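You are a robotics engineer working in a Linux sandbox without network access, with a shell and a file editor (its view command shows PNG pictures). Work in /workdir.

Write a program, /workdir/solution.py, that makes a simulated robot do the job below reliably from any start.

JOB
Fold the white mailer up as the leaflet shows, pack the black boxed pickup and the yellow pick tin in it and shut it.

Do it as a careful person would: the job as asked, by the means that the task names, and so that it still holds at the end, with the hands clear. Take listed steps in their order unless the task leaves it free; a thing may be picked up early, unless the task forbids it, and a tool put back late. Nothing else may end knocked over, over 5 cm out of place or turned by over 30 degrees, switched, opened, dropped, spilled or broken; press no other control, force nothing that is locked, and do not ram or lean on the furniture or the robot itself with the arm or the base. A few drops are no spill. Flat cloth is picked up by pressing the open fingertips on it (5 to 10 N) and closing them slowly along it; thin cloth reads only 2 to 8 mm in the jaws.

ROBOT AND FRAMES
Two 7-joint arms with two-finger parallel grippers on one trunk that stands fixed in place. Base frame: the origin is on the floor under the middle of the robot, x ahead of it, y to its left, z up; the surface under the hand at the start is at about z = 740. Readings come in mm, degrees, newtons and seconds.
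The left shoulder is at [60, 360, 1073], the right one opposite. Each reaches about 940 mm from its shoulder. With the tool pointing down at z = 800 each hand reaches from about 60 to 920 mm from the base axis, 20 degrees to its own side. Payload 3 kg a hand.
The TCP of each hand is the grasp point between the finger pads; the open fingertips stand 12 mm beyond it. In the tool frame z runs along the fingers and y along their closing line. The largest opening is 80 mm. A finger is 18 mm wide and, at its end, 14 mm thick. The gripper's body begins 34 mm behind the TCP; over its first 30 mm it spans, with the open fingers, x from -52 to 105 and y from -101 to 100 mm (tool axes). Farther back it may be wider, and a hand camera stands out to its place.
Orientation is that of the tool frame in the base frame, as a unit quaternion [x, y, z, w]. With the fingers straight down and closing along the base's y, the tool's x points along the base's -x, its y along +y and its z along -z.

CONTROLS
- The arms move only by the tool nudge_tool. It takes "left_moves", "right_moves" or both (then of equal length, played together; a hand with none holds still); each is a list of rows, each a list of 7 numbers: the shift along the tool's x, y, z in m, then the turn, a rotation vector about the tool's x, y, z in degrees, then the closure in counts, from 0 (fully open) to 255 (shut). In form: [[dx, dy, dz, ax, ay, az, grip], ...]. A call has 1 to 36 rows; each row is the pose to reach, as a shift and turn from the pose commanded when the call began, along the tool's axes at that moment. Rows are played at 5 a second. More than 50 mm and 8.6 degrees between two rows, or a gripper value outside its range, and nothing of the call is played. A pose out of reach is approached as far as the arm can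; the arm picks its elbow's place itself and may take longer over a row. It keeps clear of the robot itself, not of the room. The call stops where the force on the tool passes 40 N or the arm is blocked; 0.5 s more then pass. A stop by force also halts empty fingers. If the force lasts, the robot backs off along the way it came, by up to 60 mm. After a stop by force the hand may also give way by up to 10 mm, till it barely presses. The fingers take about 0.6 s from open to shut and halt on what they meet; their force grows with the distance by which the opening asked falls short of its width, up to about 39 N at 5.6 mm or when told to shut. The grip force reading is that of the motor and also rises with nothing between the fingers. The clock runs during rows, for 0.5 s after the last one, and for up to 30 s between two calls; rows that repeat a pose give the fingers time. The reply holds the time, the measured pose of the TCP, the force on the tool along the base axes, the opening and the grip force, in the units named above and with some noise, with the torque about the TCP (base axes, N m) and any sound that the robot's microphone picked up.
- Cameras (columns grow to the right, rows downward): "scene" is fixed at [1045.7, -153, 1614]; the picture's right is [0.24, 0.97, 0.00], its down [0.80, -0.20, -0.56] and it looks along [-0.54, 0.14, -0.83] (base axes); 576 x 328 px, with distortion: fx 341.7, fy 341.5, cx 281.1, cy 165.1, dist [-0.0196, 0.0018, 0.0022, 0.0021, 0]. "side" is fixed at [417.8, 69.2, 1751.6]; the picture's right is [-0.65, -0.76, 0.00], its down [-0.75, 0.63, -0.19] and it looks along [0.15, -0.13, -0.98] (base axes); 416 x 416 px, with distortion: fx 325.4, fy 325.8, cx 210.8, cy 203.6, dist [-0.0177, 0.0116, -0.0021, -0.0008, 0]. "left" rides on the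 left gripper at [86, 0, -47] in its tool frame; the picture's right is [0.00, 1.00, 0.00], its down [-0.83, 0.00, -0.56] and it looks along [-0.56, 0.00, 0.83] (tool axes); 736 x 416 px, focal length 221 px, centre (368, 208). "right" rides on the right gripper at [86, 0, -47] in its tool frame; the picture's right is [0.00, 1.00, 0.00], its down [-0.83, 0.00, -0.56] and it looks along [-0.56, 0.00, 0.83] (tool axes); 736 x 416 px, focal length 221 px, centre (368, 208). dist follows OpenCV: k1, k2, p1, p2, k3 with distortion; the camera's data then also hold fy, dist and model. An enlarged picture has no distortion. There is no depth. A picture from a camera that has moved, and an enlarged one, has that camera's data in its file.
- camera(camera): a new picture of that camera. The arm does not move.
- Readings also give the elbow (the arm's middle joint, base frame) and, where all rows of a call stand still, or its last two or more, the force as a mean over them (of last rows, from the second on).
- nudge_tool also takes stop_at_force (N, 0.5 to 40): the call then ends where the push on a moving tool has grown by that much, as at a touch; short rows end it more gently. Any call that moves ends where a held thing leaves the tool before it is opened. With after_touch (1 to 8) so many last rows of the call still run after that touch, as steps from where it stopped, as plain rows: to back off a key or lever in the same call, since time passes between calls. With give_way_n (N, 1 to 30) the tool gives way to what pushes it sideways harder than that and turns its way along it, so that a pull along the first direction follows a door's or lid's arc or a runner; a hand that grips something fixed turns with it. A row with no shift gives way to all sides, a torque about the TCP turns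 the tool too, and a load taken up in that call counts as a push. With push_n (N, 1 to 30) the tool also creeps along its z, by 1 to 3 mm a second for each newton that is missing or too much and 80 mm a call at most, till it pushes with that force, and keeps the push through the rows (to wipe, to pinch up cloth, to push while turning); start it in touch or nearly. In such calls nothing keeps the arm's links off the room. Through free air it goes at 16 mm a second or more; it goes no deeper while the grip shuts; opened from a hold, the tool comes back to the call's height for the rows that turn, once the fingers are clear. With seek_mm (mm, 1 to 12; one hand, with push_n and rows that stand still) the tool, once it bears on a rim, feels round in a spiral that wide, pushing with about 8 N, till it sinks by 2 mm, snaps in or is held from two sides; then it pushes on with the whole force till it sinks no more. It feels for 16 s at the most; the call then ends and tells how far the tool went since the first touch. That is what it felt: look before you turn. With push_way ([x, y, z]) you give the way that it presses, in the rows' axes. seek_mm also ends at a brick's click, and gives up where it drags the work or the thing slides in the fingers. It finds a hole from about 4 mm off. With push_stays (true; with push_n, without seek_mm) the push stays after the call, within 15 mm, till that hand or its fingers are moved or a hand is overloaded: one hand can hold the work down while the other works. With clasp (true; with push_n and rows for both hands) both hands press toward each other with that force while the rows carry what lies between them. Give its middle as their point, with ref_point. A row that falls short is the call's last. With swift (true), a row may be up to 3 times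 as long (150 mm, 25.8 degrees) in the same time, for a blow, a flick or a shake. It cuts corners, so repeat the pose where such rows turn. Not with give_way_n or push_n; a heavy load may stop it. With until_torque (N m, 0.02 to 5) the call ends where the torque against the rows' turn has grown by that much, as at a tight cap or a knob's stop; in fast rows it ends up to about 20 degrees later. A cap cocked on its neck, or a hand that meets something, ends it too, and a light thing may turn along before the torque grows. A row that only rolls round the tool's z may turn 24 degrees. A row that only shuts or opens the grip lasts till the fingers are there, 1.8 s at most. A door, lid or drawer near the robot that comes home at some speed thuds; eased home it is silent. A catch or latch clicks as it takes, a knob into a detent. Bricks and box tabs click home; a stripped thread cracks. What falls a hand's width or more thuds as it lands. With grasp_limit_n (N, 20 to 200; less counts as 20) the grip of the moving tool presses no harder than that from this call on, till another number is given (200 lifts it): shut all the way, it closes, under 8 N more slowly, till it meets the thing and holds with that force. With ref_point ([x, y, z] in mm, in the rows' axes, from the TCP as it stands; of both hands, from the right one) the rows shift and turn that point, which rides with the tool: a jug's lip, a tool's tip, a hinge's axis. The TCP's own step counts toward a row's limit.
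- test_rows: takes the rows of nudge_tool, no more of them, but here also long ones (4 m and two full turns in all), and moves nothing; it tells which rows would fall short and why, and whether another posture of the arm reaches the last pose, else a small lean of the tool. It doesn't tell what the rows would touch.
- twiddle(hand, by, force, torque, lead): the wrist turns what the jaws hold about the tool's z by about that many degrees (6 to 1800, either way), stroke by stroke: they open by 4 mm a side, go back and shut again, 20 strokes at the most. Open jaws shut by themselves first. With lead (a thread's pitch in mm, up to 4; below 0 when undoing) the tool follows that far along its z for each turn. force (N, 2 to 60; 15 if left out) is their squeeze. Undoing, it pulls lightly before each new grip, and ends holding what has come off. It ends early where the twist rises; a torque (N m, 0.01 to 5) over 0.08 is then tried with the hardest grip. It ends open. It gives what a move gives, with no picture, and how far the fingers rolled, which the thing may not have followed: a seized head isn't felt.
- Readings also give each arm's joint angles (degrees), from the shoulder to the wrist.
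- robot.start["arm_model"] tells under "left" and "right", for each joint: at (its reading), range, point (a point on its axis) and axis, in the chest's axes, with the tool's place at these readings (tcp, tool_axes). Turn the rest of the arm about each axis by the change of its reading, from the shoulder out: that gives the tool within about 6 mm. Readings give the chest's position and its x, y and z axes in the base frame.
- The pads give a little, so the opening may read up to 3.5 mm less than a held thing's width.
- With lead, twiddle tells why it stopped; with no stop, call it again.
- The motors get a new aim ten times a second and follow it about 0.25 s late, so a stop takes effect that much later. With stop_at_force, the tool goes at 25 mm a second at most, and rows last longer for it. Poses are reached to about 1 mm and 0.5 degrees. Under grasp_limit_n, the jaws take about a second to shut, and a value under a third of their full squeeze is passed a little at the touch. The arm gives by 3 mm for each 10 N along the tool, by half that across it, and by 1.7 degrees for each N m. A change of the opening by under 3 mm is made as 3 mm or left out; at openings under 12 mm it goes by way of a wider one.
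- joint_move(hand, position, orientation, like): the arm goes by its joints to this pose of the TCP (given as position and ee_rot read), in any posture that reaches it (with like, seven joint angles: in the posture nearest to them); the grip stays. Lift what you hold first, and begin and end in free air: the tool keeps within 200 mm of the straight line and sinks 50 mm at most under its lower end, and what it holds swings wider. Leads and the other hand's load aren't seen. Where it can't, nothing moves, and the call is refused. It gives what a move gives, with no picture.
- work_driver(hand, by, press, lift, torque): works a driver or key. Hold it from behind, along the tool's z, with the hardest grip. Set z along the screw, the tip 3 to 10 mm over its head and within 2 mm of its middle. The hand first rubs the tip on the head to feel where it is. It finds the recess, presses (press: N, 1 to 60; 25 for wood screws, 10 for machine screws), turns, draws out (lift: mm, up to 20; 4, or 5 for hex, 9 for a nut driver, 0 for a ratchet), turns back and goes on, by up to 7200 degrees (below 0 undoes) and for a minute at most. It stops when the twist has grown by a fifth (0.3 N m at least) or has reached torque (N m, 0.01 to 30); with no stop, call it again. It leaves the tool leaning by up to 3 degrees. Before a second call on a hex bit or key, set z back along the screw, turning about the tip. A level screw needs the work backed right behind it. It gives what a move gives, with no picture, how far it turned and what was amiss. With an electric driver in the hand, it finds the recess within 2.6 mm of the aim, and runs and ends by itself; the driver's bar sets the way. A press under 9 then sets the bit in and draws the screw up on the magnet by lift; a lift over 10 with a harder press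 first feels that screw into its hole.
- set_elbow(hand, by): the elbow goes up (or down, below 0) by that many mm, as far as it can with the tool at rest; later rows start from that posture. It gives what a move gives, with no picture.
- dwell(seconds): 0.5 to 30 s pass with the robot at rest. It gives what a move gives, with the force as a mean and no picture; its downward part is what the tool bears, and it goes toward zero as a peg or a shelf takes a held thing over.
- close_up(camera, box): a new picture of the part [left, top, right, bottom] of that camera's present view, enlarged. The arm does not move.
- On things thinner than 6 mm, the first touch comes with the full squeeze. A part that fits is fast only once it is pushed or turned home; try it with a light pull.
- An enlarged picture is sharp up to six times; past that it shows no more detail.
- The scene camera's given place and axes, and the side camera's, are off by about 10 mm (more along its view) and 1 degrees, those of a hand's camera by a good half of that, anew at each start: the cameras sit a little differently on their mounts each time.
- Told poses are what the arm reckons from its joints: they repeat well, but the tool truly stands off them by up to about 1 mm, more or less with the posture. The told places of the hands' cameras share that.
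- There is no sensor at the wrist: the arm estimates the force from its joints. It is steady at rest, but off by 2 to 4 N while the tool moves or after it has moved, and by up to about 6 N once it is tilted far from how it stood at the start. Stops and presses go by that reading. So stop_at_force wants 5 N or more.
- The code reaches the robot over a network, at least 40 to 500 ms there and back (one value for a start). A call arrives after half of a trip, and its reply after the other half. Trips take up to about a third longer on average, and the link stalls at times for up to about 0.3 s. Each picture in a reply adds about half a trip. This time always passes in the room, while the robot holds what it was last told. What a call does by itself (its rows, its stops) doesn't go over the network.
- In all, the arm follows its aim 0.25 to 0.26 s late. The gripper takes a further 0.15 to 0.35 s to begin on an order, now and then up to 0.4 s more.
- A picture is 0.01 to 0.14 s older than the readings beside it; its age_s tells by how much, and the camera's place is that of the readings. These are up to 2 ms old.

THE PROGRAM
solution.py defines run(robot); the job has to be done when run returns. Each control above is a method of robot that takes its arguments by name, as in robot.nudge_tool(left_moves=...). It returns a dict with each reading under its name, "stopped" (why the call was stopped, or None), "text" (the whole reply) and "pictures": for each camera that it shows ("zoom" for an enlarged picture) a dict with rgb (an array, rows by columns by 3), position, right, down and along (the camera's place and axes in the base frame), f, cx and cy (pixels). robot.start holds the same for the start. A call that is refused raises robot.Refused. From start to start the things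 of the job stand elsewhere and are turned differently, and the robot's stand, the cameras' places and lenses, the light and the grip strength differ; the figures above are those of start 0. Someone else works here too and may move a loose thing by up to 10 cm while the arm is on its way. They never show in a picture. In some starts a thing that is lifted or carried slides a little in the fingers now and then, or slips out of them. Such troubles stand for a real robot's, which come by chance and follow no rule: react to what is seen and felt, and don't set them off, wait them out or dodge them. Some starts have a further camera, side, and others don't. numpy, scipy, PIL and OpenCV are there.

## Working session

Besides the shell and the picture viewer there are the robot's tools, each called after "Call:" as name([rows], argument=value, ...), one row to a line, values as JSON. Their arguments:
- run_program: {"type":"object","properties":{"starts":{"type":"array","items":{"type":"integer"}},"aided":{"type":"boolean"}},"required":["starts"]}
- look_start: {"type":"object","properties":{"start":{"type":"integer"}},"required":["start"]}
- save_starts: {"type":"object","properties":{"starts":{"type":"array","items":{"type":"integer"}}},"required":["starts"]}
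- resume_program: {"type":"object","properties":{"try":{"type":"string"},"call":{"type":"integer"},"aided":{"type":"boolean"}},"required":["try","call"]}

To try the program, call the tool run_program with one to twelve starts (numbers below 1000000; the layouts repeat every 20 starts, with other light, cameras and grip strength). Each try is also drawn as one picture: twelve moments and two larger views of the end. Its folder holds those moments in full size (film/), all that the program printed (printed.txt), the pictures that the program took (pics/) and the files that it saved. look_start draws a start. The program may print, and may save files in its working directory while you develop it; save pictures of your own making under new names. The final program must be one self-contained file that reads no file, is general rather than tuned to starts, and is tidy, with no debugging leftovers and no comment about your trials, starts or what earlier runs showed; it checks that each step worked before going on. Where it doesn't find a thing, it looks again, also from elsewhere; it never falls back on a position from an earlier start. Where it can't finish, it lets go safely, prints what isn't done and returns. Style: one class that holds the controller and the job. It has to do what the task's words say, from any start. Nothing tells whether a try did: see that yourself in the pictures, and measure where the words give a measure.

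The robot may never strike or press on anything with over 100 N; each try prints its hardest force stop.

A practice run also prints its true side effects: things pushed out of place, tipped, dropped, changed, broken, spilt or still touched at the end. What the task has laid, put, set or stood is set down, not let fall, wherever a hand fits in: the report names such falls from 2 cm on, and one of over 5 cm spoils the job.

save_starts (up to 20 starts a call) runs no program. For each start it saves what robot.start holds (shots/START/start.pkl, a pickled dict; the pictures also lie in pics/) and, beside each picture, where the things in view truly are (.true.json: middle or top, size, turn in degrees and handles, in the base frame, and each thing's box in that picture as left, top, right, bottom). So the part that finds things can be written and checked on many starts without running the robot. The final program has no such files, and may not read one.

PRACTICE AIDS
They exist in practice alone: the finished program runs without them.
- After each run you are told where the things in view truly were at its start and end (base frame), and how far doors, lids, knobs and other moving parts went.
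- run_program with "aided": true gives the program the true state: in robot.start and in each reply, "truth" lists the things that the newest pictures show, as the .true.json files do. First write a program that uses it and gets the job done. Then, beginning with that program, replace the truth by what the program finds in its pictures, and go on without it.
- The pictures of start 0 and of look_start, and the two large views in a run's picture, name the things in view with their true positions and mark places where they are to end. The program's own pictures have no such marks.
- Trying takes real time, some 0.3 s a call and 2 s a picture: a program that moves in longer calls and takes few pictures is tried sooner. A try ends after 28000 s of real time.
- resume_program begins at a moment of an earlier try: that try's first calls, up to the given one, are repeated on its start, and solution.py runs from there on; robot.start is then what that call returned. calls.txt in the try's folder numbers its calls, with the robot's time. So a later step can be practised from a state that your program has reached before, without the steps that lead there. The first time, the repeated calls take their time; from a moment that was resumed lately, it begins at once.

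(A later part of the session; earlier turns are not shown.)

```bash
cd /workdir; ls; wc -l src/*.py dev/*.py dev/*.sh; cat dev/mk.sh; cat src/a_geometry.py src/b_vision.py
```

```text
__pycache__
dev
pics
runs
shots
solution.py
src
start0
summ.py
   364 src/a_geometry.py
    16 src/b_vision.py
   289 src/c_control.py
    88 src/d_look.py
   539 src/e_job.py
   104 dev/aid.py
   159 dev/base.py
    11 dev/cam.py
    33 dev/dry.py
    12 dev/drysum.py
    38 dev/feas.py
    18 dev/fitk.py
    29 dev/glitch.py
    31 dev/keep.py
    23 dev/keep2.py
    17 dev/kin.py
   320 dev/lib.py
    23 dev/nulls.py
   271 dev/ops.py
    23 dev/rect.py
    12 dev/room.py
     7 dev/mk.sh
     3 dev/p.sh
     3 dev/pr.sh
  2433 total
#!/bin/bash
# mk.sh final | truth | see   [extra file]
cd /workdir; cat src/a_geometry.py src/b_vision.py src/c_control.py src/d_look.py src/e_job.py > solution.py
[ "$1" != final ] && cat dev/aid.py >> solution.py
[ "$1" = see ] && echo "Dev.use_truth = False" >> solution.py
[ -n "$2" ] && cat $2 >> solution.py
python3 -m py_compile solution.py
"""Fold the white mailer, pack the boxed pickup and the pick tin in it, and shut it.

Every step follows one pattern: look, work, let go, look again, and repeat the
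work if the pictures do not show its result.  Looking fits a hinged model of the
mailer to the pictures of the two hand cameras.

Lengths are in mm, angles in degrees and forces in N.  The box frame has its
origin on the table under the middle of the mailer's base, u to the robot's
right, v toward the lid and w up.  A pose is (position, rotation, jaw opening).
"""
from functools import lru_cache, partial

import cv2
import numpy as np
from numpy import interp
from scipy.spatial.transform import Rotation

HANDS = ("left", "right")
OTHER = {"left": "right", "right": "left"}
SIDE = {"left": -1, "right": 1}
UP = np.array([0.0, 0.0, 1.0])
TABLE = 740.0
CARD = 2.7
PICKUP, TIN = "pickup", "pick tin"
ITEM_SIZE = {PICKUP: (88, 40, 18), TIN: (49, 49, 16)}


# ---------------------------------------------------------------- geometry

def vec(x, y, z=0):
    return np.array([x, y, z], float)


def unit(v):
    return v / np.linalg.norm(v, axis=-1, keepdims=True)


def cross(a, b):
    return vec(a[1] * b[2] - a[2] * b[1], a[2] * b[0] - a[0] * b[2], a[0] * b[1] - a[1] * b[0])


def sin(angle):
    return np.sin(np.radians(angle))


def cos(angle):
    return np.cos(np.radians(angle))


def turn(axis, angle):
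    return cv2.Rodrigues(axis * np.radians(angle))[0]


def rotvec(rotation):
    return Rotation.from_matrix(rotation).as_rotvec(degrees=True)


def lean(toward, angle):
    """The rotation that tips the vertical toward a level unit vector."""
    return turn(cross(UP, toward), angle)


def downward(x_axis):
    """The tool's rotation with the fingers down and the camera toward x_axis."""
    return np.column_stack([x_axis, cross(-UP, x_axis), -UP])


def blend(a, b, fractions):
    """Positions and rotations at fractions of the way from pose a to pose b."""
    change = rotvec(a[1].T @ b[1])
    return [(a[0] + (b[0] - a[0]) * f, a[1] @ turn(change, f)) for f in fractions]


def fractions(a, b, step, turn_step):
    """Even fractions that cut the way from pose a to pose b into small enough steps."""
    count = max(np.linalg.norm(b[0] - a[0]) / step, np.linalg.norm(rotvec(a[1].T @ b[1])) / turn_step)
    count = max(1, int(np.ceil(count - 1e-6)))
    return np.arange(1, count + 1) / count


def span(start, end, step):
    """Values from start to end, both included, at most step apart."""
    return np.linspace(start, end, int(abs(end - start) / step) + 2)


def box_distance(boxes, points):
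    """The least signed distance from points to boxes, given as (low, high) for x, y and z."""
    if not len(points):
        return np.inf
    return box_distances(boxes, points).min()


def box_distances(boxes, points):
    d = np.maximum(boxes[:, ::2] - points[:, None], points[:, None] - boxes[:, 1::2])
    return (np.linalg.norm(np.maximum(d, 0), axis=2) + np.minimum(d.max(2), 0)).min(1)


# ---------------------------------------------------------------- the hands

TIP = vec(0, 0, 11.6)
HALF_FINGER, FINGER = 8.7, 13.5
CAMERA = vec(86, 0, -47)
HAND_BODY = np.array([
    [-20, 20, -103, 103, -100, -34], [-32, 32, -100, 100, -112, -85], [-53, -20, -18, 18, -82, -42],
    [72, 112, -15, 15, -82, -46], [20, 72, -10, 10, -95, -70],
    [-40, 40, -40, 40, -260, -100], [-25, 25, 40, 90, -155, -115]], float)


def hand_boxes(opening):
    """The hand as boxes in the tool frame."""
    y = opening / 2
    return np.vstack([HAND_BODY, [
        [-10, 10, y, y + 22, -34, -10], [-10, 10, -y - 22, -y, -34, -10],
        [-HALF_FINGER, HALF_FINGER, y, y + FINGER, -10, TIP[2]],
        [-HALF_FINGER, HALF_FINGER, -y - FINGER, -y, -10, TIP[2]]]])


@lru_cache(maxsize=None)
def hand_points(opening):
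    """Points along the edges of the hand's boxes, for a whole number of mm of opening."""
    points = []
    for box in hand_boxes(opening):
        grid = np.meshgrid(*[span(box[2 * i], box[2 * i + 1], 18) for i in range(3)])
        grid = np.stack(grid, -1).reshape(-1, 3)
        points.append(grid[(np.isclose(grid, box[::2]) | np.isclose(grid, box[1::2])).sum(1) >= 2])
    return np.vstack(points)


def hand_height(position, rotation, opening):
    """Height of the hand's lowest point over the table."""
    return (hand_points(round(opening)) @ rotation[2]).min() + position[2] - TABLE


def leading_corner(rotation, direction):
    """The point of the shut fingertips (tool frame) that leads along a direction."""
    d = np.clip(30 * rotation.T @ direction, -1, 1)
    return TIP + vec(HALF_FINGER * d[0], FINGER * d[1])


# ---------------------------------------------------------------- the arms

JOINT_RANGE = np.array([[-164, 164], [-99, 99], [-164, 164], [6, 174], [-164, 164], [-33, 179], [-209, 119]])
JOINT_POINTS = np.array([[0, 0, 0], [0, 0, 0], [0, 0, 316], [82.5, 0, 316], [0, 0, 700], [0, 0, 700], [-88, 0, 807]])
SHOULDER = {hand: vec(60, -360 * SIDE[hand], 1073) for hand in HANDS}
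LINK_BALLS = [  # joint that carries them, first and last middle on the left arm, number, radius
    (3, (82.5, 0, 316), (0, 0, 407), 3, 60), (4, (0, 0, 407), (0, 0, 487), 3, 55),
    (4, (0, -60, 527), (0, -85, 700), 6, 45), (5, (0, 0, 700), (-88, 0, 700), 3, 52),
    (5, (-88, 0, 662), (-88, 0, 727), 2, 45), (6, (-88, 0, 757), (-88, 0, 797), 2, 45)]
BALL_MIDDLES = {hand: [(joint, np.linspace(a, b, n) * [1, -SIDE[hand], 1]) for joint, a, b, n, _ in LINK_BALLS]
                for hand in HANDS}
BALL_RADIUS = np.concatenate([[radius] * n for *_, n, radius in LINK_BALLS])
FOREARM = 12  # so many of the balls make up the forearm


def arm_frames(hand, joints):
    """Tool position and rotation, the joints' points and axes, and the links' frames."""
    rotation, shift = np.eye(3), SHOULDER[hand]
    points, axes, links = [], [], []
    for i, (point, angle) in enumerate(zip(JOINT_POINTS, joints)):
        axis = vec(0, 1) if i % 2 else SIDE[hand] * UP
        points.append(rotation @ point + shift)
        axes.append(rotation @ axis)
        rotation = rotation @ turn(axis, angle)
        shift = points[-1] - rotation @ point
        links.append((rotation, shift))
    return rotation @ vec(-88, 0, 907) + shift, rotation, np.array(points), np.array(axes), links


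def arm_shape(hand, joints):
    """Tool position and rotation, and the middles of the balls that stand for the links."""
    position, rotation, _, _, links = arm_frames(hand, joints)
    return position, rotation, np.vstack([m @ links[i][0].T + links[i][1] for i, m in BALL_MIDDLES[hand]])


def track(hand, joints, position, rotation):
    """The joint angles after a short move of the tool, with the least change as the robot does it."""
    for _ in range(3):
        tool, attitude, points, axes, _ = arm_frames(hand, joints)
        error = np.r_[(position - tool) / 1000, 0.3 * cv2.Rodrigues(rotation @ attitude.T)[0].ravel()]
        if np.abs(error).max() < 2e-4:
            break
        jacobian = np.vstack([np.cross(axes, tool - points).T / 1000, 0.3 * axes.T])
        joints = joints + np.degrees(jacobian.T @ np.linalg.solve(jacobian @ jacobian.T + 1e-5 * np.eye(6), error))
    return joints


def joint_slack(joints):
    return np.minimum(joints - JOINT_RANGE[:, 0], JOINT_RANGE[:, 1] - joints).min()


def postures(hand, position, rotation):
    """(joint angles, the elbow's swivel outward) for the postures that reach a pose."""
    side = SIDE[hand]
    reach = position - SHOULDER[hand]
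    bearing = np.degrees(np.arctan2(reach[1], reach[0]))
    heading = np.degrees(np.arctan2(-rotation[1, 0], -rotation[0, 0]))
    first = np.array([bearing * side, 20, 0, 125, 0, 35, ((bearing - heading) * side + 225) % 360 - 225])
    start, goal = arm_frames(hand, first)[:2], (position, rotation)
    for pose in blend(start, goal, fractions(start, goal, 80, 20)) + [goal]:
        first = track(hand, first, *pose)
    if np.linalg.norm(arm_frames(hand, first)[0] - position) > 2:
        return []
    found = []
    for way in (1, -1):
        joints, drift = first, vec(way, 0) @ np.eye(3, 7)
        for i in range(26):
            tool, _, points, axes, _ = arm_frames(hand, joints)
            line, elbow = unit(points[4] - points[0]), points[3] - points[0]
            above = unit(UP - line * line[2])
            swivel = np.degrees(np.arctan2(-side * elbow @ cross(above, line), elbow @ above))
            wrapped = np.r_[joints[:6], (joints[6] + 225) % 360 - 225]
            if not -30 < swivel < 80:
                if i:
                    break
            elif joint_slack(wrapped) > 3 and all(np.abs(wrapped - other).max() > 9 for other, _ in found):
                found.append((wrapped, swivel))
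            free = np.linalg.svd(np.vstack([np.cross(axes, tool - points).T / 1000, axes.T]))[2][-1]
            drift = free * np.sign(free @ drift)
            joints = track(hand, joints + 14 * drift, position, rotation)
    return found


def courses(hand, poses):
    """For each posture that can go on through all poses: its start, slack, swivel and shapes."""
    found = []
    for start, swivel in postures(hand, *poses[0][:2]):
        joints, slack, shapes = start, joint_slack(start), [arm_shape(hand, start)]
        for a, b in zip(poses, poses[1:]):
            for pose in blend(a, b, fractions(a, b, 60, 15)):
                joints = track(hand, joints, *pose)
            slack = min(slack, joint_slack(joints))
            shapes.append(arm_shape(hand, joints))
        if all(np.linalg.norm(shape[0] - pose[0]) < 2 for shape, pose in zip(shapes, poses)):
            found.append((start, slack, swivel, shapes))
    return found


def forearm_gap(a, b):
    """The least gap between either arm's forearm and the other arm, for two arm shapes."""
    gaps = []
    for (_, _, balls), (position, rotation, others) in ((a, b), (b, a)):
        balls, radius = balls[:FOREARM], BALL_RADIUS[:FOREARM]
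        gaps.append((box_distances(HAND_BODY[:5], (balls - position) @ rotation) - radius).min() + 10)
        gaps.append((np.linalg.norm(balls[:, None] - others, axis=2) - radius[:, None] - BALL_RADIUS).min())
    return min(gaps)


def hand_gap(a, b):
    """The least gap between the hands at two poses."""
    if np.linalg.norm(a[0] - b[0]) > 400:
        return np.inf
    return min(box_distance(hand_boxes(q[2]), (hand_points(round(p[2])) @ p[1].T + p[0] - q[0]) @ q[1])
               for p, q in ((a, b), (b, a)))


def course_merit(course, other_shape):
    _, slack, swivel, shapes = course
    gap = min(forearm_gap(shape, other_shape) for shape in shapes)
    return min(gap - 25, 3 * (slack - 4), 45) - 0.1 * abs(swivel - 20)


# ---------------------------------------------------------------- the mailer

def build_panels():
    """name: (parent, the crease's distance from the middle, outward direction, outline when flat)."""
    def mirror(outline, su, sv=1):
        return [(su * u, sv * v) for u, v in outline]

    def across_u(half):
        return half + mirror(half[::-1], -1)

    def across_v(half):
        return half + mirror(half[::-1], 1, -1)

    panels = {
        "base": (None, 0, vec(0, 0), across_u([(88, -54), (88, 54)])),
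        "front wall": ("base", 54, vec(0, -1), across_u([(4, -102.8), (8.7, -106.6), (10.5, -112.5),
                                                         (85.2, -112.5), (85.2, -54)])),
        "back wall": ("base", 54, vec(0, 1), across_u([(85.2, 54), (85.2, 113)])),
        "lid": ("back wall", 113, vec(0, 1), across_u([(77.4, 113), (77.4, 217)])),
        "tuck flap": ("lid", 217, vec(0, 1), across_u([(72.3, 217), (72.3, 245), (69, 257.5), (59.8, 266.7),
                                                       (47.3, 270)]))}
    ear = [(85, 57), (130.5, 57), (134.5, 61), (134.5, 96), (110, 109), (85, 111)]
    wing = [(77.4, 114), (88, 116), (100, 125), (110, 135), (126.5, 158), (126.5, 193), (77.4, 210)]
    for name, side in SIDE.items():
        for part, parent, crease, outline in (
                ("front ear", "front wall", 85, mirror(ear, 1, -1)),
                ("back ear", "back wall", 85, ear),
                ("lid wing", "lid", 77.4, wing),
                ("outer wall", "base", 88, across_v([(88, 55.3), (147.3, 55.3)])),
                ("wall top", f"{name} outer wall", 147.3, across_v([(147.3, 51.3), (154.3, 51.3)])),
                ("inner wall", f"{name} wall top", 154.3, across_v([(154.3, 51.3), (210.7, 48.3)]))):
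            panels[f"{name} {part}"] = (parent, crease, vec(side, 0), mirror(outline, side))
    return panels


PANELS = build_panels()
HINGES = list(PANELS)[1:]


def side_wall(side):
    """The three hinges of a side wall, from the base outward."""
    return [f"{side} outer wall", f"{side} wall top", f"{side} inner wall"]


def panel_frames(angles):
    """Each panel's rotation and shift from where it lies flat, in the box frame."""
    frames = {"base": (np.eye(3), np.zeros(3))}
    for name in HINGES:
        parent, crease, outward, _ = PANELS[name]
        rotation, shift = frames[parent]
        fold = turn(cross(outward, UP), angles.get(name, 0))
        pivot = crease * outward + UP * CARD / 2
        frames[name] = (rotation @ fold, shift + rotation @ (pivot - fold @ pivot))
    return frames


def sample_panels():
    """Points on the flat mailer: along the outlines (with their outward normals) and inside them."""
    rim, normals, rim_panel, inner, inner_panel = [], [], [], [], []
    for index, (_, _, _, outline) in enumerate(PANELS.values()):
        corners = np.array(outline, np.float32)
        sense = np.sign(cv2.contourArea(corners, True))
        for a, b in zip(corners, np.roll(corners, -1, 0)):
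            count = int(np.linalg.norm(b - a) / 7) + 1
            rim += [vec(*(a + (b - a) * (i + 0.5) / count), CARD / 2) for i in range(count)]
            normals += [sense * unit(vec(b[1] - a[1], a[0] - b[0]))] * count
            rim_panel += [index] * count
        low, high = corners.min(0), corners.max(0)
        for u in np.arange(low[0] + 7, high[0] - 4, 14):
            for v in np.arange(low[1] + 7, high[1] - 4, 14):
                if cv2.pointPolygonTest(corners, (float(u), float(v)), True) > 3:
                    inner.append(vec(u, v, CARD / 2))
                    inner_panel.append(index)
    return map(np.array, (rim, normals, rim_panel, inner, inner_panel))


RIM, RIM_NORMAL, RIM_PANEL, INNER, INNER_PANEL = sample_panels()


def stacked_frames(angles, origin, axes):
    """The rotations and shifts of all panels as arrays, for a box frame with this origin and these axes."""
    rotations, shifts = map(np.array, zip(*panel_frames(angles).values()))
    return axes @ rotations, shifts @ axes.T + origin


def place(frames, points, panels):
    """Where points of the flat mailer are, given the frames of their panels."""
    return np.einsum("nij,nj->ni", frames[0][panels], points) + frames[1][panels]


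def card_points(angles, origin, axes):
    return place(stacked_frames(angles, origin, axes), np.vstack([RIM, INNER]), np.r_[RIM_PANEL, INNER_PANEL])


def item_outline(name):
    """The outline of an item seen from above, about its middle."""
    length, width, _ = ITEM_SIZE[name]
    if name == TIN:
        return np.array([vec(cos(a), sin(a)) * length / 2 for a in range(0, 360, 15)])
    corners = np.array([vec(1, 1), vec(-1, 1), vec(-1, -1), vec(1, -1)]) * vec(length, width) / 2
    return np.vstack([np.linspace(a, b, 7)[1:] for a, b in zip(corners, np.roll(corners, 1, 0))])


# ---------------------------------------------------------------- pictures

CAMERA_AXES = np.array([[0, 1, 0], [-0.827, 0, -0.562], [-0.562, 0, 0.827]])


def make_view(picture, hand, tool_axes):
    return {"hand": hand, "rgb": picture["rgb"], "position": np.array(picture["position"], float),
            "axes": np.array([picture[key] for key in ("right", "down", "along")], float), "f": picture["f"],
            "centre": np.array([picture["cx"], picture["cy"]]), "tool": tool_axes}


def project(view, points):
    rays = (points - view["position"]) @ view["axes"].T
    return view["centre"] - 0.5 + view["f"] * rays[..., :2] / np.maximum(rays[..., 2:], 1)
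```

```bash
cd /workdir; cat src/c_control.py src/d_look.py
```

```text
class MailerPacker:
    """The controller and the job."""

    def __init__(self, robot):
        self.robot = robot
        self.reading = dict(robot.start)
        self.clicks = 0
        self.sent = {hand: self.pose(hand) for hand in HANDS}
        self.parked = set(HANDS)
        self.pinching = set()
        self.carrying = set()
        self.mount = {hand: np.zeros(6) for hand in HANDS}
        self.origin, self.yaw = None, None
        self.angles = dict.fromkeys(HINGES, 0.0)
        self.near, self.far = None, None  # the stretch of x that is known to be free table
        self.items = {}  # name: (position, yaw) of what lies on the table
        self.tabs = dict.fromkeys(HANDS, 0)
        self.packed = set()

    # ------------------------------------------------------------ readings and frames

    def call(self, control, **arguments):
        try:
            reply = getattr(self.robot, control)(**arguments)
        except self.robot.Refused as refusal:
            raise RuntimeError(f"{control} was refused: {refusal}") from refusal
        self.reading.update(reply)
        self.clicks += sum(line.count("click") for line in reply["text"].splitlines() if "heard" in line)
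        return reply

    def wait(self, seconds):
        self.call("dwell", seconds=seconds)

    def pose(self, hand):
        return (np.array(self.reading[hand + "_position"], float),
                Rotation.from_quat(self.reading[hand + "_ee_rot"]).as_matrix(),
                float(np.clip(self.reading[hand + "_width"], 0, 80)))

    def joints(self, hand):
        return np.array(self.reading[hand + "_joint angles"], float)

    def lift_force(self, hand):
        return self.reading[hand + "_force"][2]

    @property
    def axes(self):
        return turn(UP, self.yaw)

    def at(self, point, rotation, opening, contact=TIP):
        """The pose that puts a point of the tool on a point of the box frame."""
        rotation = self.axes @ rotation
        return self.origin + self.axes @ point - rotation @ contact, rotation, opening

    def where(self, hand, contact=TIP):
        """Where a point of the tool is in the box frame."""
        position, rotation, _ = self.pose(hand)
        return (position + rotation @ contact - self.origin) @ self.axes

    # ------------------------------------------------------------ moves

    def rows(self, ways, step, turn_step):
        """Cut the hands' ways into rows that slow down where a hand sinks toward the table."""
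        rows = {hand: [] for hand in ways}
        last = {hand: self.sent[hand] for hand in ways}
        for poses in zip(*ways.values()):
            goal = dict(zip(ways, poses))
            cuts = max((fractions(last[hand], goal[hand], step, turn_step) for hand in ways), key=len)
            for hand in ways:
                high, low = (hand_height(*pose[:2], goal[hand][2]) for pose in (last[hand], goal[hand]))
                if low < 60 and high - low > 6:
                    longest, cuts = cuts[0], [0]
                    while cuts[-1] < 1:
                        sink = max(6, 0.4 * (high + (low - high) * cuts[-1] - 20))
                        cuts.append(min(1, cuts[-1] + min(longest, sink / (high - low))))
                    cuts = cuts[1:]
            for hand in ways:
                rows[hand] += [(*pose, goal[hand][2]) for pose in blend(last[hand], goal[hand], cuts)]
            last = goal
        return rows

    def check_rows(self, rows, pressing):
        """Refuse rows that would drive a hand into the table or into the other hand."""
        for hand, poses in rows.items():
            floor = -14 if pressing else min(0.5, hand_height(*self.sent[hand]) - 3)
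            if min(hand_height(*pose) for pose in poses) < floor:
                raise RuntimeError("the move would hit the table")
            others = rows.get(OTHER[hand], [self.sent[OTHER[hand]]] * len(poses))
            least = min(-3, hand_gap(self.sent[hand], self.sent[OTHER[hand]]) - 1)
            if min(hand_gap(a, b) for a, b in zip(poses[::-2], others[::-2])) < least:
                raise RuntimeError("the hands would meet")

    def move(self, ways, step=45, turn_step=8, tolerant=False, **options):
        """Move one or both hands through poses.  Tells whether they got through without a stop.

        A stop that was not asked for is an error, unless the move is tolerant.
        """
        rows = self.rows(ways, step, turn_step)
        self.check_rows(rows, step <= 3 or "push_n" in options)
        lead, done, restarts = next(iter(rows.values())), 0, 0
        while done < len(lead):
            count, moves = min(36, len(lead) - done), {}
            for hand, poses in rows.items():
                position, rotation, _ = self.sent[hand]
                moves[hand] = [[*(p - position) @ rotation / 1000, *rotvec(rotation.T @ r), 255 * (1 - opening / 80)]
                               for p, r, opening in poses[done:done + count]]
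                count = next((i for i, row in enumerate(moves[hand]) if np.linalg.norm(row[3:6]) > 150), count)
            reply = self.call("nudge_tool", **options,
                              **{hand + "_moves": np.array(moves[hand][:count]).tolist() for hand in rows})
            stop = reply["stopped"] or ("a pose was out of reach" if "out of reach" in reply["text"] else None)
            if stop and "in row" in stop:
                count = int(np.clip(int(stop.split("in row")[1].split()[0].strip(":,")), 1, count))
            for hand, poses in rows.items():
                reached = poses[done + count - 1]
                self.sent[hand] = (*self.pose(hand)[:2], reached[2]) if stop or "push_n" in options else reached
            if not stop:
                done += count
            elif "left the tool" in stop and restarts < 4:
                done, restarts = done + count - 1, restarts + 1
            elif tolerant or ("stop_at_force" in options and "as much as was asked" in stop):
                return False
            else:
                raise RuntimeError(stop)
        return True

    def go(self, hand, poses, **options):
        return self.move({hand: poses}, **options)

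    def touch(self, hand, pose, force):
        """Creep toward a pose until the hand meets something."""
        self.go(hand, [pose], step=1.4, stop_at_force=force)

    def rise(self, hand, height, step=5):
        position, rotation, opening = self.sent[hand]
        self.go(hand, [(position + height * UP, rotation, opening)] * 3, step=step, tolerant=True)
        self.sent[hand] = (*self.pose(hand)[:2], opening)

    def bear_down(self, hand, force):
        """Press down, and keep pressing while the other hand works."""
        _, rotation, opening = self.sent[hand]
        reply = self.call("nudge_tool", push_n=force, push_stays=True, push_way=(-UP @ rotation).tolist(),
                          **{hand + "_moves": [[0] * 6 + [255 * (1 - opening / 80)]] * 3})
        self.sent[hand] = (*self.pose(hand)[:2], opening)
        if reply["stopped"]:
            raise RuntimeError(reply["stopped"])

    def swing_arm(self, hand, position, rotation, joints):
        """Go by the joints to a pose in free air."""
        reply = self.call("joint_move", hand=hand, position=position.tolist(), like=joints.tolist(),
                          orientation=Rotation.from_matrix(rotation).as_quat().tolist())
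        if reply["stopped"]:
            position, rotation, _ = self.pose(hand)
        self.sent[hand] = (position, rotation, self.sent[hand][2])
        if reply["stopped"]:
            raise RuntimeError(reply["stopped"])

    # ------------------------------------------------------------ ways through free air

    def item_points(self):
        points = [item_outline(name) @ turn(UP, yaw).T + position + ITEM_SIZE[name][2] * UP
                  for name, (position, yaw) in self.items.items()]
        return np.vstack(points + [np.zeros((0, 3))])

    def leaflet_gap(self, position, rotation):
        """The hand's gap to the leaflet's stand, which leans away from the end of the free table."""
        points = hand_points(80) @ rotation.T + position
        return (self.far + 0.6 * (points[:, 2] - TABLE) - points[:, 0]).min()

    def station(self, hand, rotation):
        """A place beside the work where a hand can turn freely."""
        x = min(self.origin[0] + 150, 620, self.far - 60)
        return vec(x, self.origin[1] - 300 * SIDE[hand], TABLE + 108 - hand_height(TABLE * UP, rotation, 80))

    def route(self, hand, joints, opening, away, reversible=False):
        """The clearest way from a posture to the station: (want of clearance, waypoints, last posture).

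        It begins with the shift `away`.  A reversible way also brings the arm back to that posture.
        """
        start, rotation = arm_frames(hand, joints)[:2]
        station, first, side = self.station(hand, rotation), start + self.axes @ away, SIDE[hand]
        card = card_points(self.angles, self.origin, self.axes)
        things, boxes = np.vstack([card[card[:, 2] > TABLE + 8], self.item_points()]), hand_boxes(opening)
        other = arm_shape(OTHER[hand], self.joints(OTHER[hand]))
        other_pose = (*other[:2], self.sent[OTHER[hand]][2])
        detours = [vec(0, 0), vec(0, -120 * side), vec(max(0, station[0] - first[0]), 0)]
        detours += [self.axes @ vec(u * side, v) for u, v in ((120, 0), (80, -80), (200, 0), (300, 0))]
        best = (np.inf,)
        for height in (90, 45, 150, 230, 300):
            for detour in detours:
                raised = vec(*first[:2], max(first[2], TABLE + height))
                way = [first, raised, raised + detour, vec(*station[:2], max(raised[2], station[2])), station]
                path = [p for a, b in zip([start] + way, way)
                        for p in np.linspace(a, b, int(np.linalg.norm(b - a) / 30) + 2)[1:]]
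                posture, want = joints, 0
                for position in path:
                    posture = track(hand, posture, position, rotation)
                    out = min(1, np.linalg.norm(position - start) / 60)
                    spare = min(hand_gap((position, rotation, opening), other_pose) - 10 * out,
                                forearm_gap(arm_shape(hand, posture), other) - 30,
                                2 * (joint_slack(posture) - 4),
                                box_distance(boxes, (things - position) @ rotation) - 8 * out + 2,
                                self.leaflet_gap(position, rotation) + 15 * (1 - out))
                    want = max(want, -out * spare)
                    if want >= best[0]:
                        break
                else:
                    for error in (-1.5, 1.5) * reversible:
                        back = posture + error * np.array([1, 0, -1, 0, 0, 0, 0])
                        for position in path[::-1] + [start]:
                            back = track(hand, back, position, rotation)
                        want = max(want, np.abs(back - joints).max() - 8)
                    best = min(best, (want, way, posture), key=lambda option: option[0])
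                if best[0] <= 0.5:
                    return best
        return best

    def enter(self, ways, away=vec(0, 0), partner=()):
        """Bring a hand to the first pose of the best of some ways, each (hand, poses); tells which.

        The arm's posture is chosen to suit the rest of the way, and to leave room
        for the other hand on the ways in `partner`.
        """
        options, items = [], self.item_points()
        for index, (hand, poses) in enumerate(ways):
            if min(box_distance(hand_boxes(o), (items - p) @ r) for p, r, o in poses) < 2:
                continue
            other = OTHER[hand]
            jobs = [courses(other, job) for job in partner]
            for course in courses(hand, poses):
                _, slack, swivel, shapes = course
                if jobs:
                    merit = min(max([course_merit(c, shapes[-1]) for c in job], default=-99) for job in jobs)
                    merit += 0.3 * min(3 * (slack - 4), 45) - 0.1 * abs(swivel - 20)
                else:
                    merit = course_merit(course, arm_shape(other, self.joints(other)))
                options.append((merit - 0.01 * abs(poses[0][0][1] + 200 * SIDE[hand]), index, course[0]))
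        if not options:
            raise RuntimeError("no arm gets there")
        best = (-np.inf,)
        for merit, index, joints in sorted(options, key=lambda option: -option[0])[:6]:
            if merit > best[0]:
                hand, poses = ways[index]
                want, way, posture = self.route(hand, joints, poses[0][2], away, reversible=True)
                best = max(best, (merit - 3 * want, index, way, posture), key=lambda option: option[0])
        _, index, way, posture = best
        hand, poses = ways[index]
        _, rotation, opening = poses[0]
        self.swing_arm(hand, way[-1], rotation, posture)
        self.parked.discard(hand)
        self.go(hand, [(position, rotation, opening) for position in way[-2::-1]] + poses[:1])
        return index

    def park(self, hand, away=vec(0, 0)):
        _, rotation, opening = self.sent[hand]
        way = self.route(hand, self.joints(hand), opening, away)[1]
        self.go(hand, [(position, rotation, opening) for position in way])
        self.parked.add(hand)

    def release(self, hand):
        """Open the jaws a little from what they carry."""
        position, rotation, opening = self.pose(hand)
        self.go(hand, [(position, rotation, min(80, opening + 8))] * 5, grasp_limit_n=200, tolerant=True)
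        self.carrying.discard(hand)

    def free_hands(self):
        """Let go of whatever is held and take both hands to their stations, the holding one last."""
        for hand in sorted(set(HANDS) - self.parked, key=lambda h: (h in self.pinching, -self.pose(h)[0][2])):
            position, rotation, opening = self.pose(hand)
            gripping = opening > 1.5 and self.reading[hand + "_grip_force"] > 5
            if hand in self.carrying:
                if gripping:
                    lowest = position - (hand_height(position, rotation, opening) - 8) * UP
                    self.go(hand, [(lowest, rotation, 0)], step=2.5, stop_at_force=6, tolerant=True)
                self.release(hand)
                self.rise(hand, 30)
            elif hand in self.pinching:
                self.go(hand, [(position, rotation, 30)] * 5, tolerant=True)
                self.rise(hand, 45, 10)
            elif gripping:
                self.go(hand, [(position + 4 * UP, rotation, min(80, opening + 12))] * 5, step=3, tolerant=True)
                self.rise(hand, 20)
            else:
                self.rise(hand, 14)
            try:
                self.park(hand, vec(0, -70 * (hand in self.pinching)))
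            except RuntimeError:
                self.rise(hand, max(20, TABLE + 250 - self.pose(hand)[0][2]), 20)
                self.park(hand)
            self.pinching.discard(hand)

    # ------------------------------------------------------------ looking

    def lookout(self, hand, camera, away, tilt):
        """Put a hand's camera on a point, looking down and back against the level direction `away`."""
        rotation = lean(away, tilt) @ downward(away)
        pose = (camera - rotation @ CAMERA, rotation)
        if len(fractions(self.sent[hand], pose, 12, 3)) == 1:
            return
        other = arm_shape(OTHER[hand], self.joints(OTHER[hand]))
        options = courses(hand, [pose])
        if not options:
            raise RuntimeError(f"the {hand} camera does not get to its place")
        self.swing_arm(hand, *pose, max(options, key=lambda course: course_merit(course, other))[0])
        self.wait(0.5)

    def view(self, hand, points=None):
        """A picture of a hand's camera; with points, enlarged to the part that holds them."""
        position, rotation, _ = self.pose(hand)
        if points is None:
            picture = self.call("camera", camera=hand)["pictures"][hand]
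        else:
            whole = self.robot.start["pictures"][hand]
            camera = {"position": position + rotation @ CAMERA, "axes": CAMERA_AXES @ rotation.T,
                      "f": whole["f"], "centre": np.array([whole["cx"], whole["cy"]])}
            pixels = project(camera, points)
            box = np.clip([pixels.min(0) - 20, pixels.max(0) + 20], 0, whole["rgb"].shape[1::-1])
            picture = self.call("close_up", camera=hand, box=box.astype(int).ravel().tolist())["pictures"]["zoom"]
        return make_view(picture, hand, rotation)

    def overview(self, x, y=0, height=370):
        """Pictures of the whole table from the robot's side."""
        for hand in sorted(HANDS, key=lambda h: -SIDE[h] * self.sent[h][0][1]):
            self.lookout(hand, vec(x, y - 260 * SIDE[hand], TABLE + height), vec(-1, 0), 0)
        return [self.view(hand) for hand in HANDS]

    def side_views(self, hinges=(), shift=0, height=340):
        """Pictures of the mailer from its left and its right, with room for these hinges to be open."""
        points = np.vstack([card_points(angles, self.origin, self.axes)
                            for angles in (self.angles, {**self.angles, **dict.fromkeys(hinges, 0)})])
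        middle = vec(self.origin[0] + 30 + shift, self.origin[1], TABLE + height)
        for hand in HANDS:
            self.lookout(hand, middle + vec(0, -300 * SIDE[hand]), vec(0, -SIDE[hand]), 15)
        return [self.view(hand, points) for hand in HANDS]

    def survey(self):
        """Find the blank and the items, and learn from the blank how the cameras sit on their mounts."""
        for x, y, height in ((275, 0, 370), (275, 0, 430), (380, -60, 400), (230, 60, 400)):
            views = self.overview(x, y, height)
            if self.search(views, vec(480, 0, TABLE), 380, range(-180, 180, 8)) and self.fit(views):
                if self.fit(views + self.side_views(), calibrate=True):
                    break
        else:
            raise RuntimeError("the mailer is not to be seen")
        stretch = card_points(self.angles, self.origin, self.axes)[:, 0]
        self.near, self.far = stretch.min(), stretch.max() + 5
        self.locate_items(views, list(ITEM_SIZE))
        if len(self.items) < len(ITEM_SIZE):
            self.find_items()

    def look(self, *hinges):
        """Measure the mailer's place and folds; the named hinges may be far from what is expected."""
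        for shift, height in ((0, 340), (-70, 390), (60, 390)):
            if self.fit(self.side_views(hinges, shift, height), hinges):
                return
            whole = [self.view(hand) for hand in HANDS]
            if (self.search(whole, self.origin, 150, self.yaw + np.arange(-48, 49, 8)) and self.fit(whole, hinges)
                    and self.fit(self.side_views(hinges, shift, height), hinges)):
                return
        raise RuntimeError("the mailer is not to be seen as it should be")

    def find_items(self):
        """Look for the items that are still on the table, from further places if need be."""
        wanted = [name for name in ITEM_SIZE if name not in self.packed]
        for shift, y, height in ((40, 0, 370), (150, -70, 400), (-20, 70, 420)):
            self.locate_items(self.overview(max(self.near + shift, 200), self.origin[1] + y, height), wanted)
            wanted = [name for name in wanted if name not in self.items]
            if not wanted:
                return

    def look_inside(self):
        """See from above which items lie in the box."""
        self.lookout("left", vec(self.origin[0], self.origin[1] + 380, TABLE + 340), vec(0, 1), 0)
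        for u in (60, 110):
            self.lookout("right", self.origin + self.axes @ vec(u, -15, 340), self.axes[:, 0], 0)
            self.packed |= self.items_inside(self.view("right", card_points(self.angles, self.origin, self.axes)))
            if self.packed | set(self.items) == set(ITEM_SIZE):
                return
```

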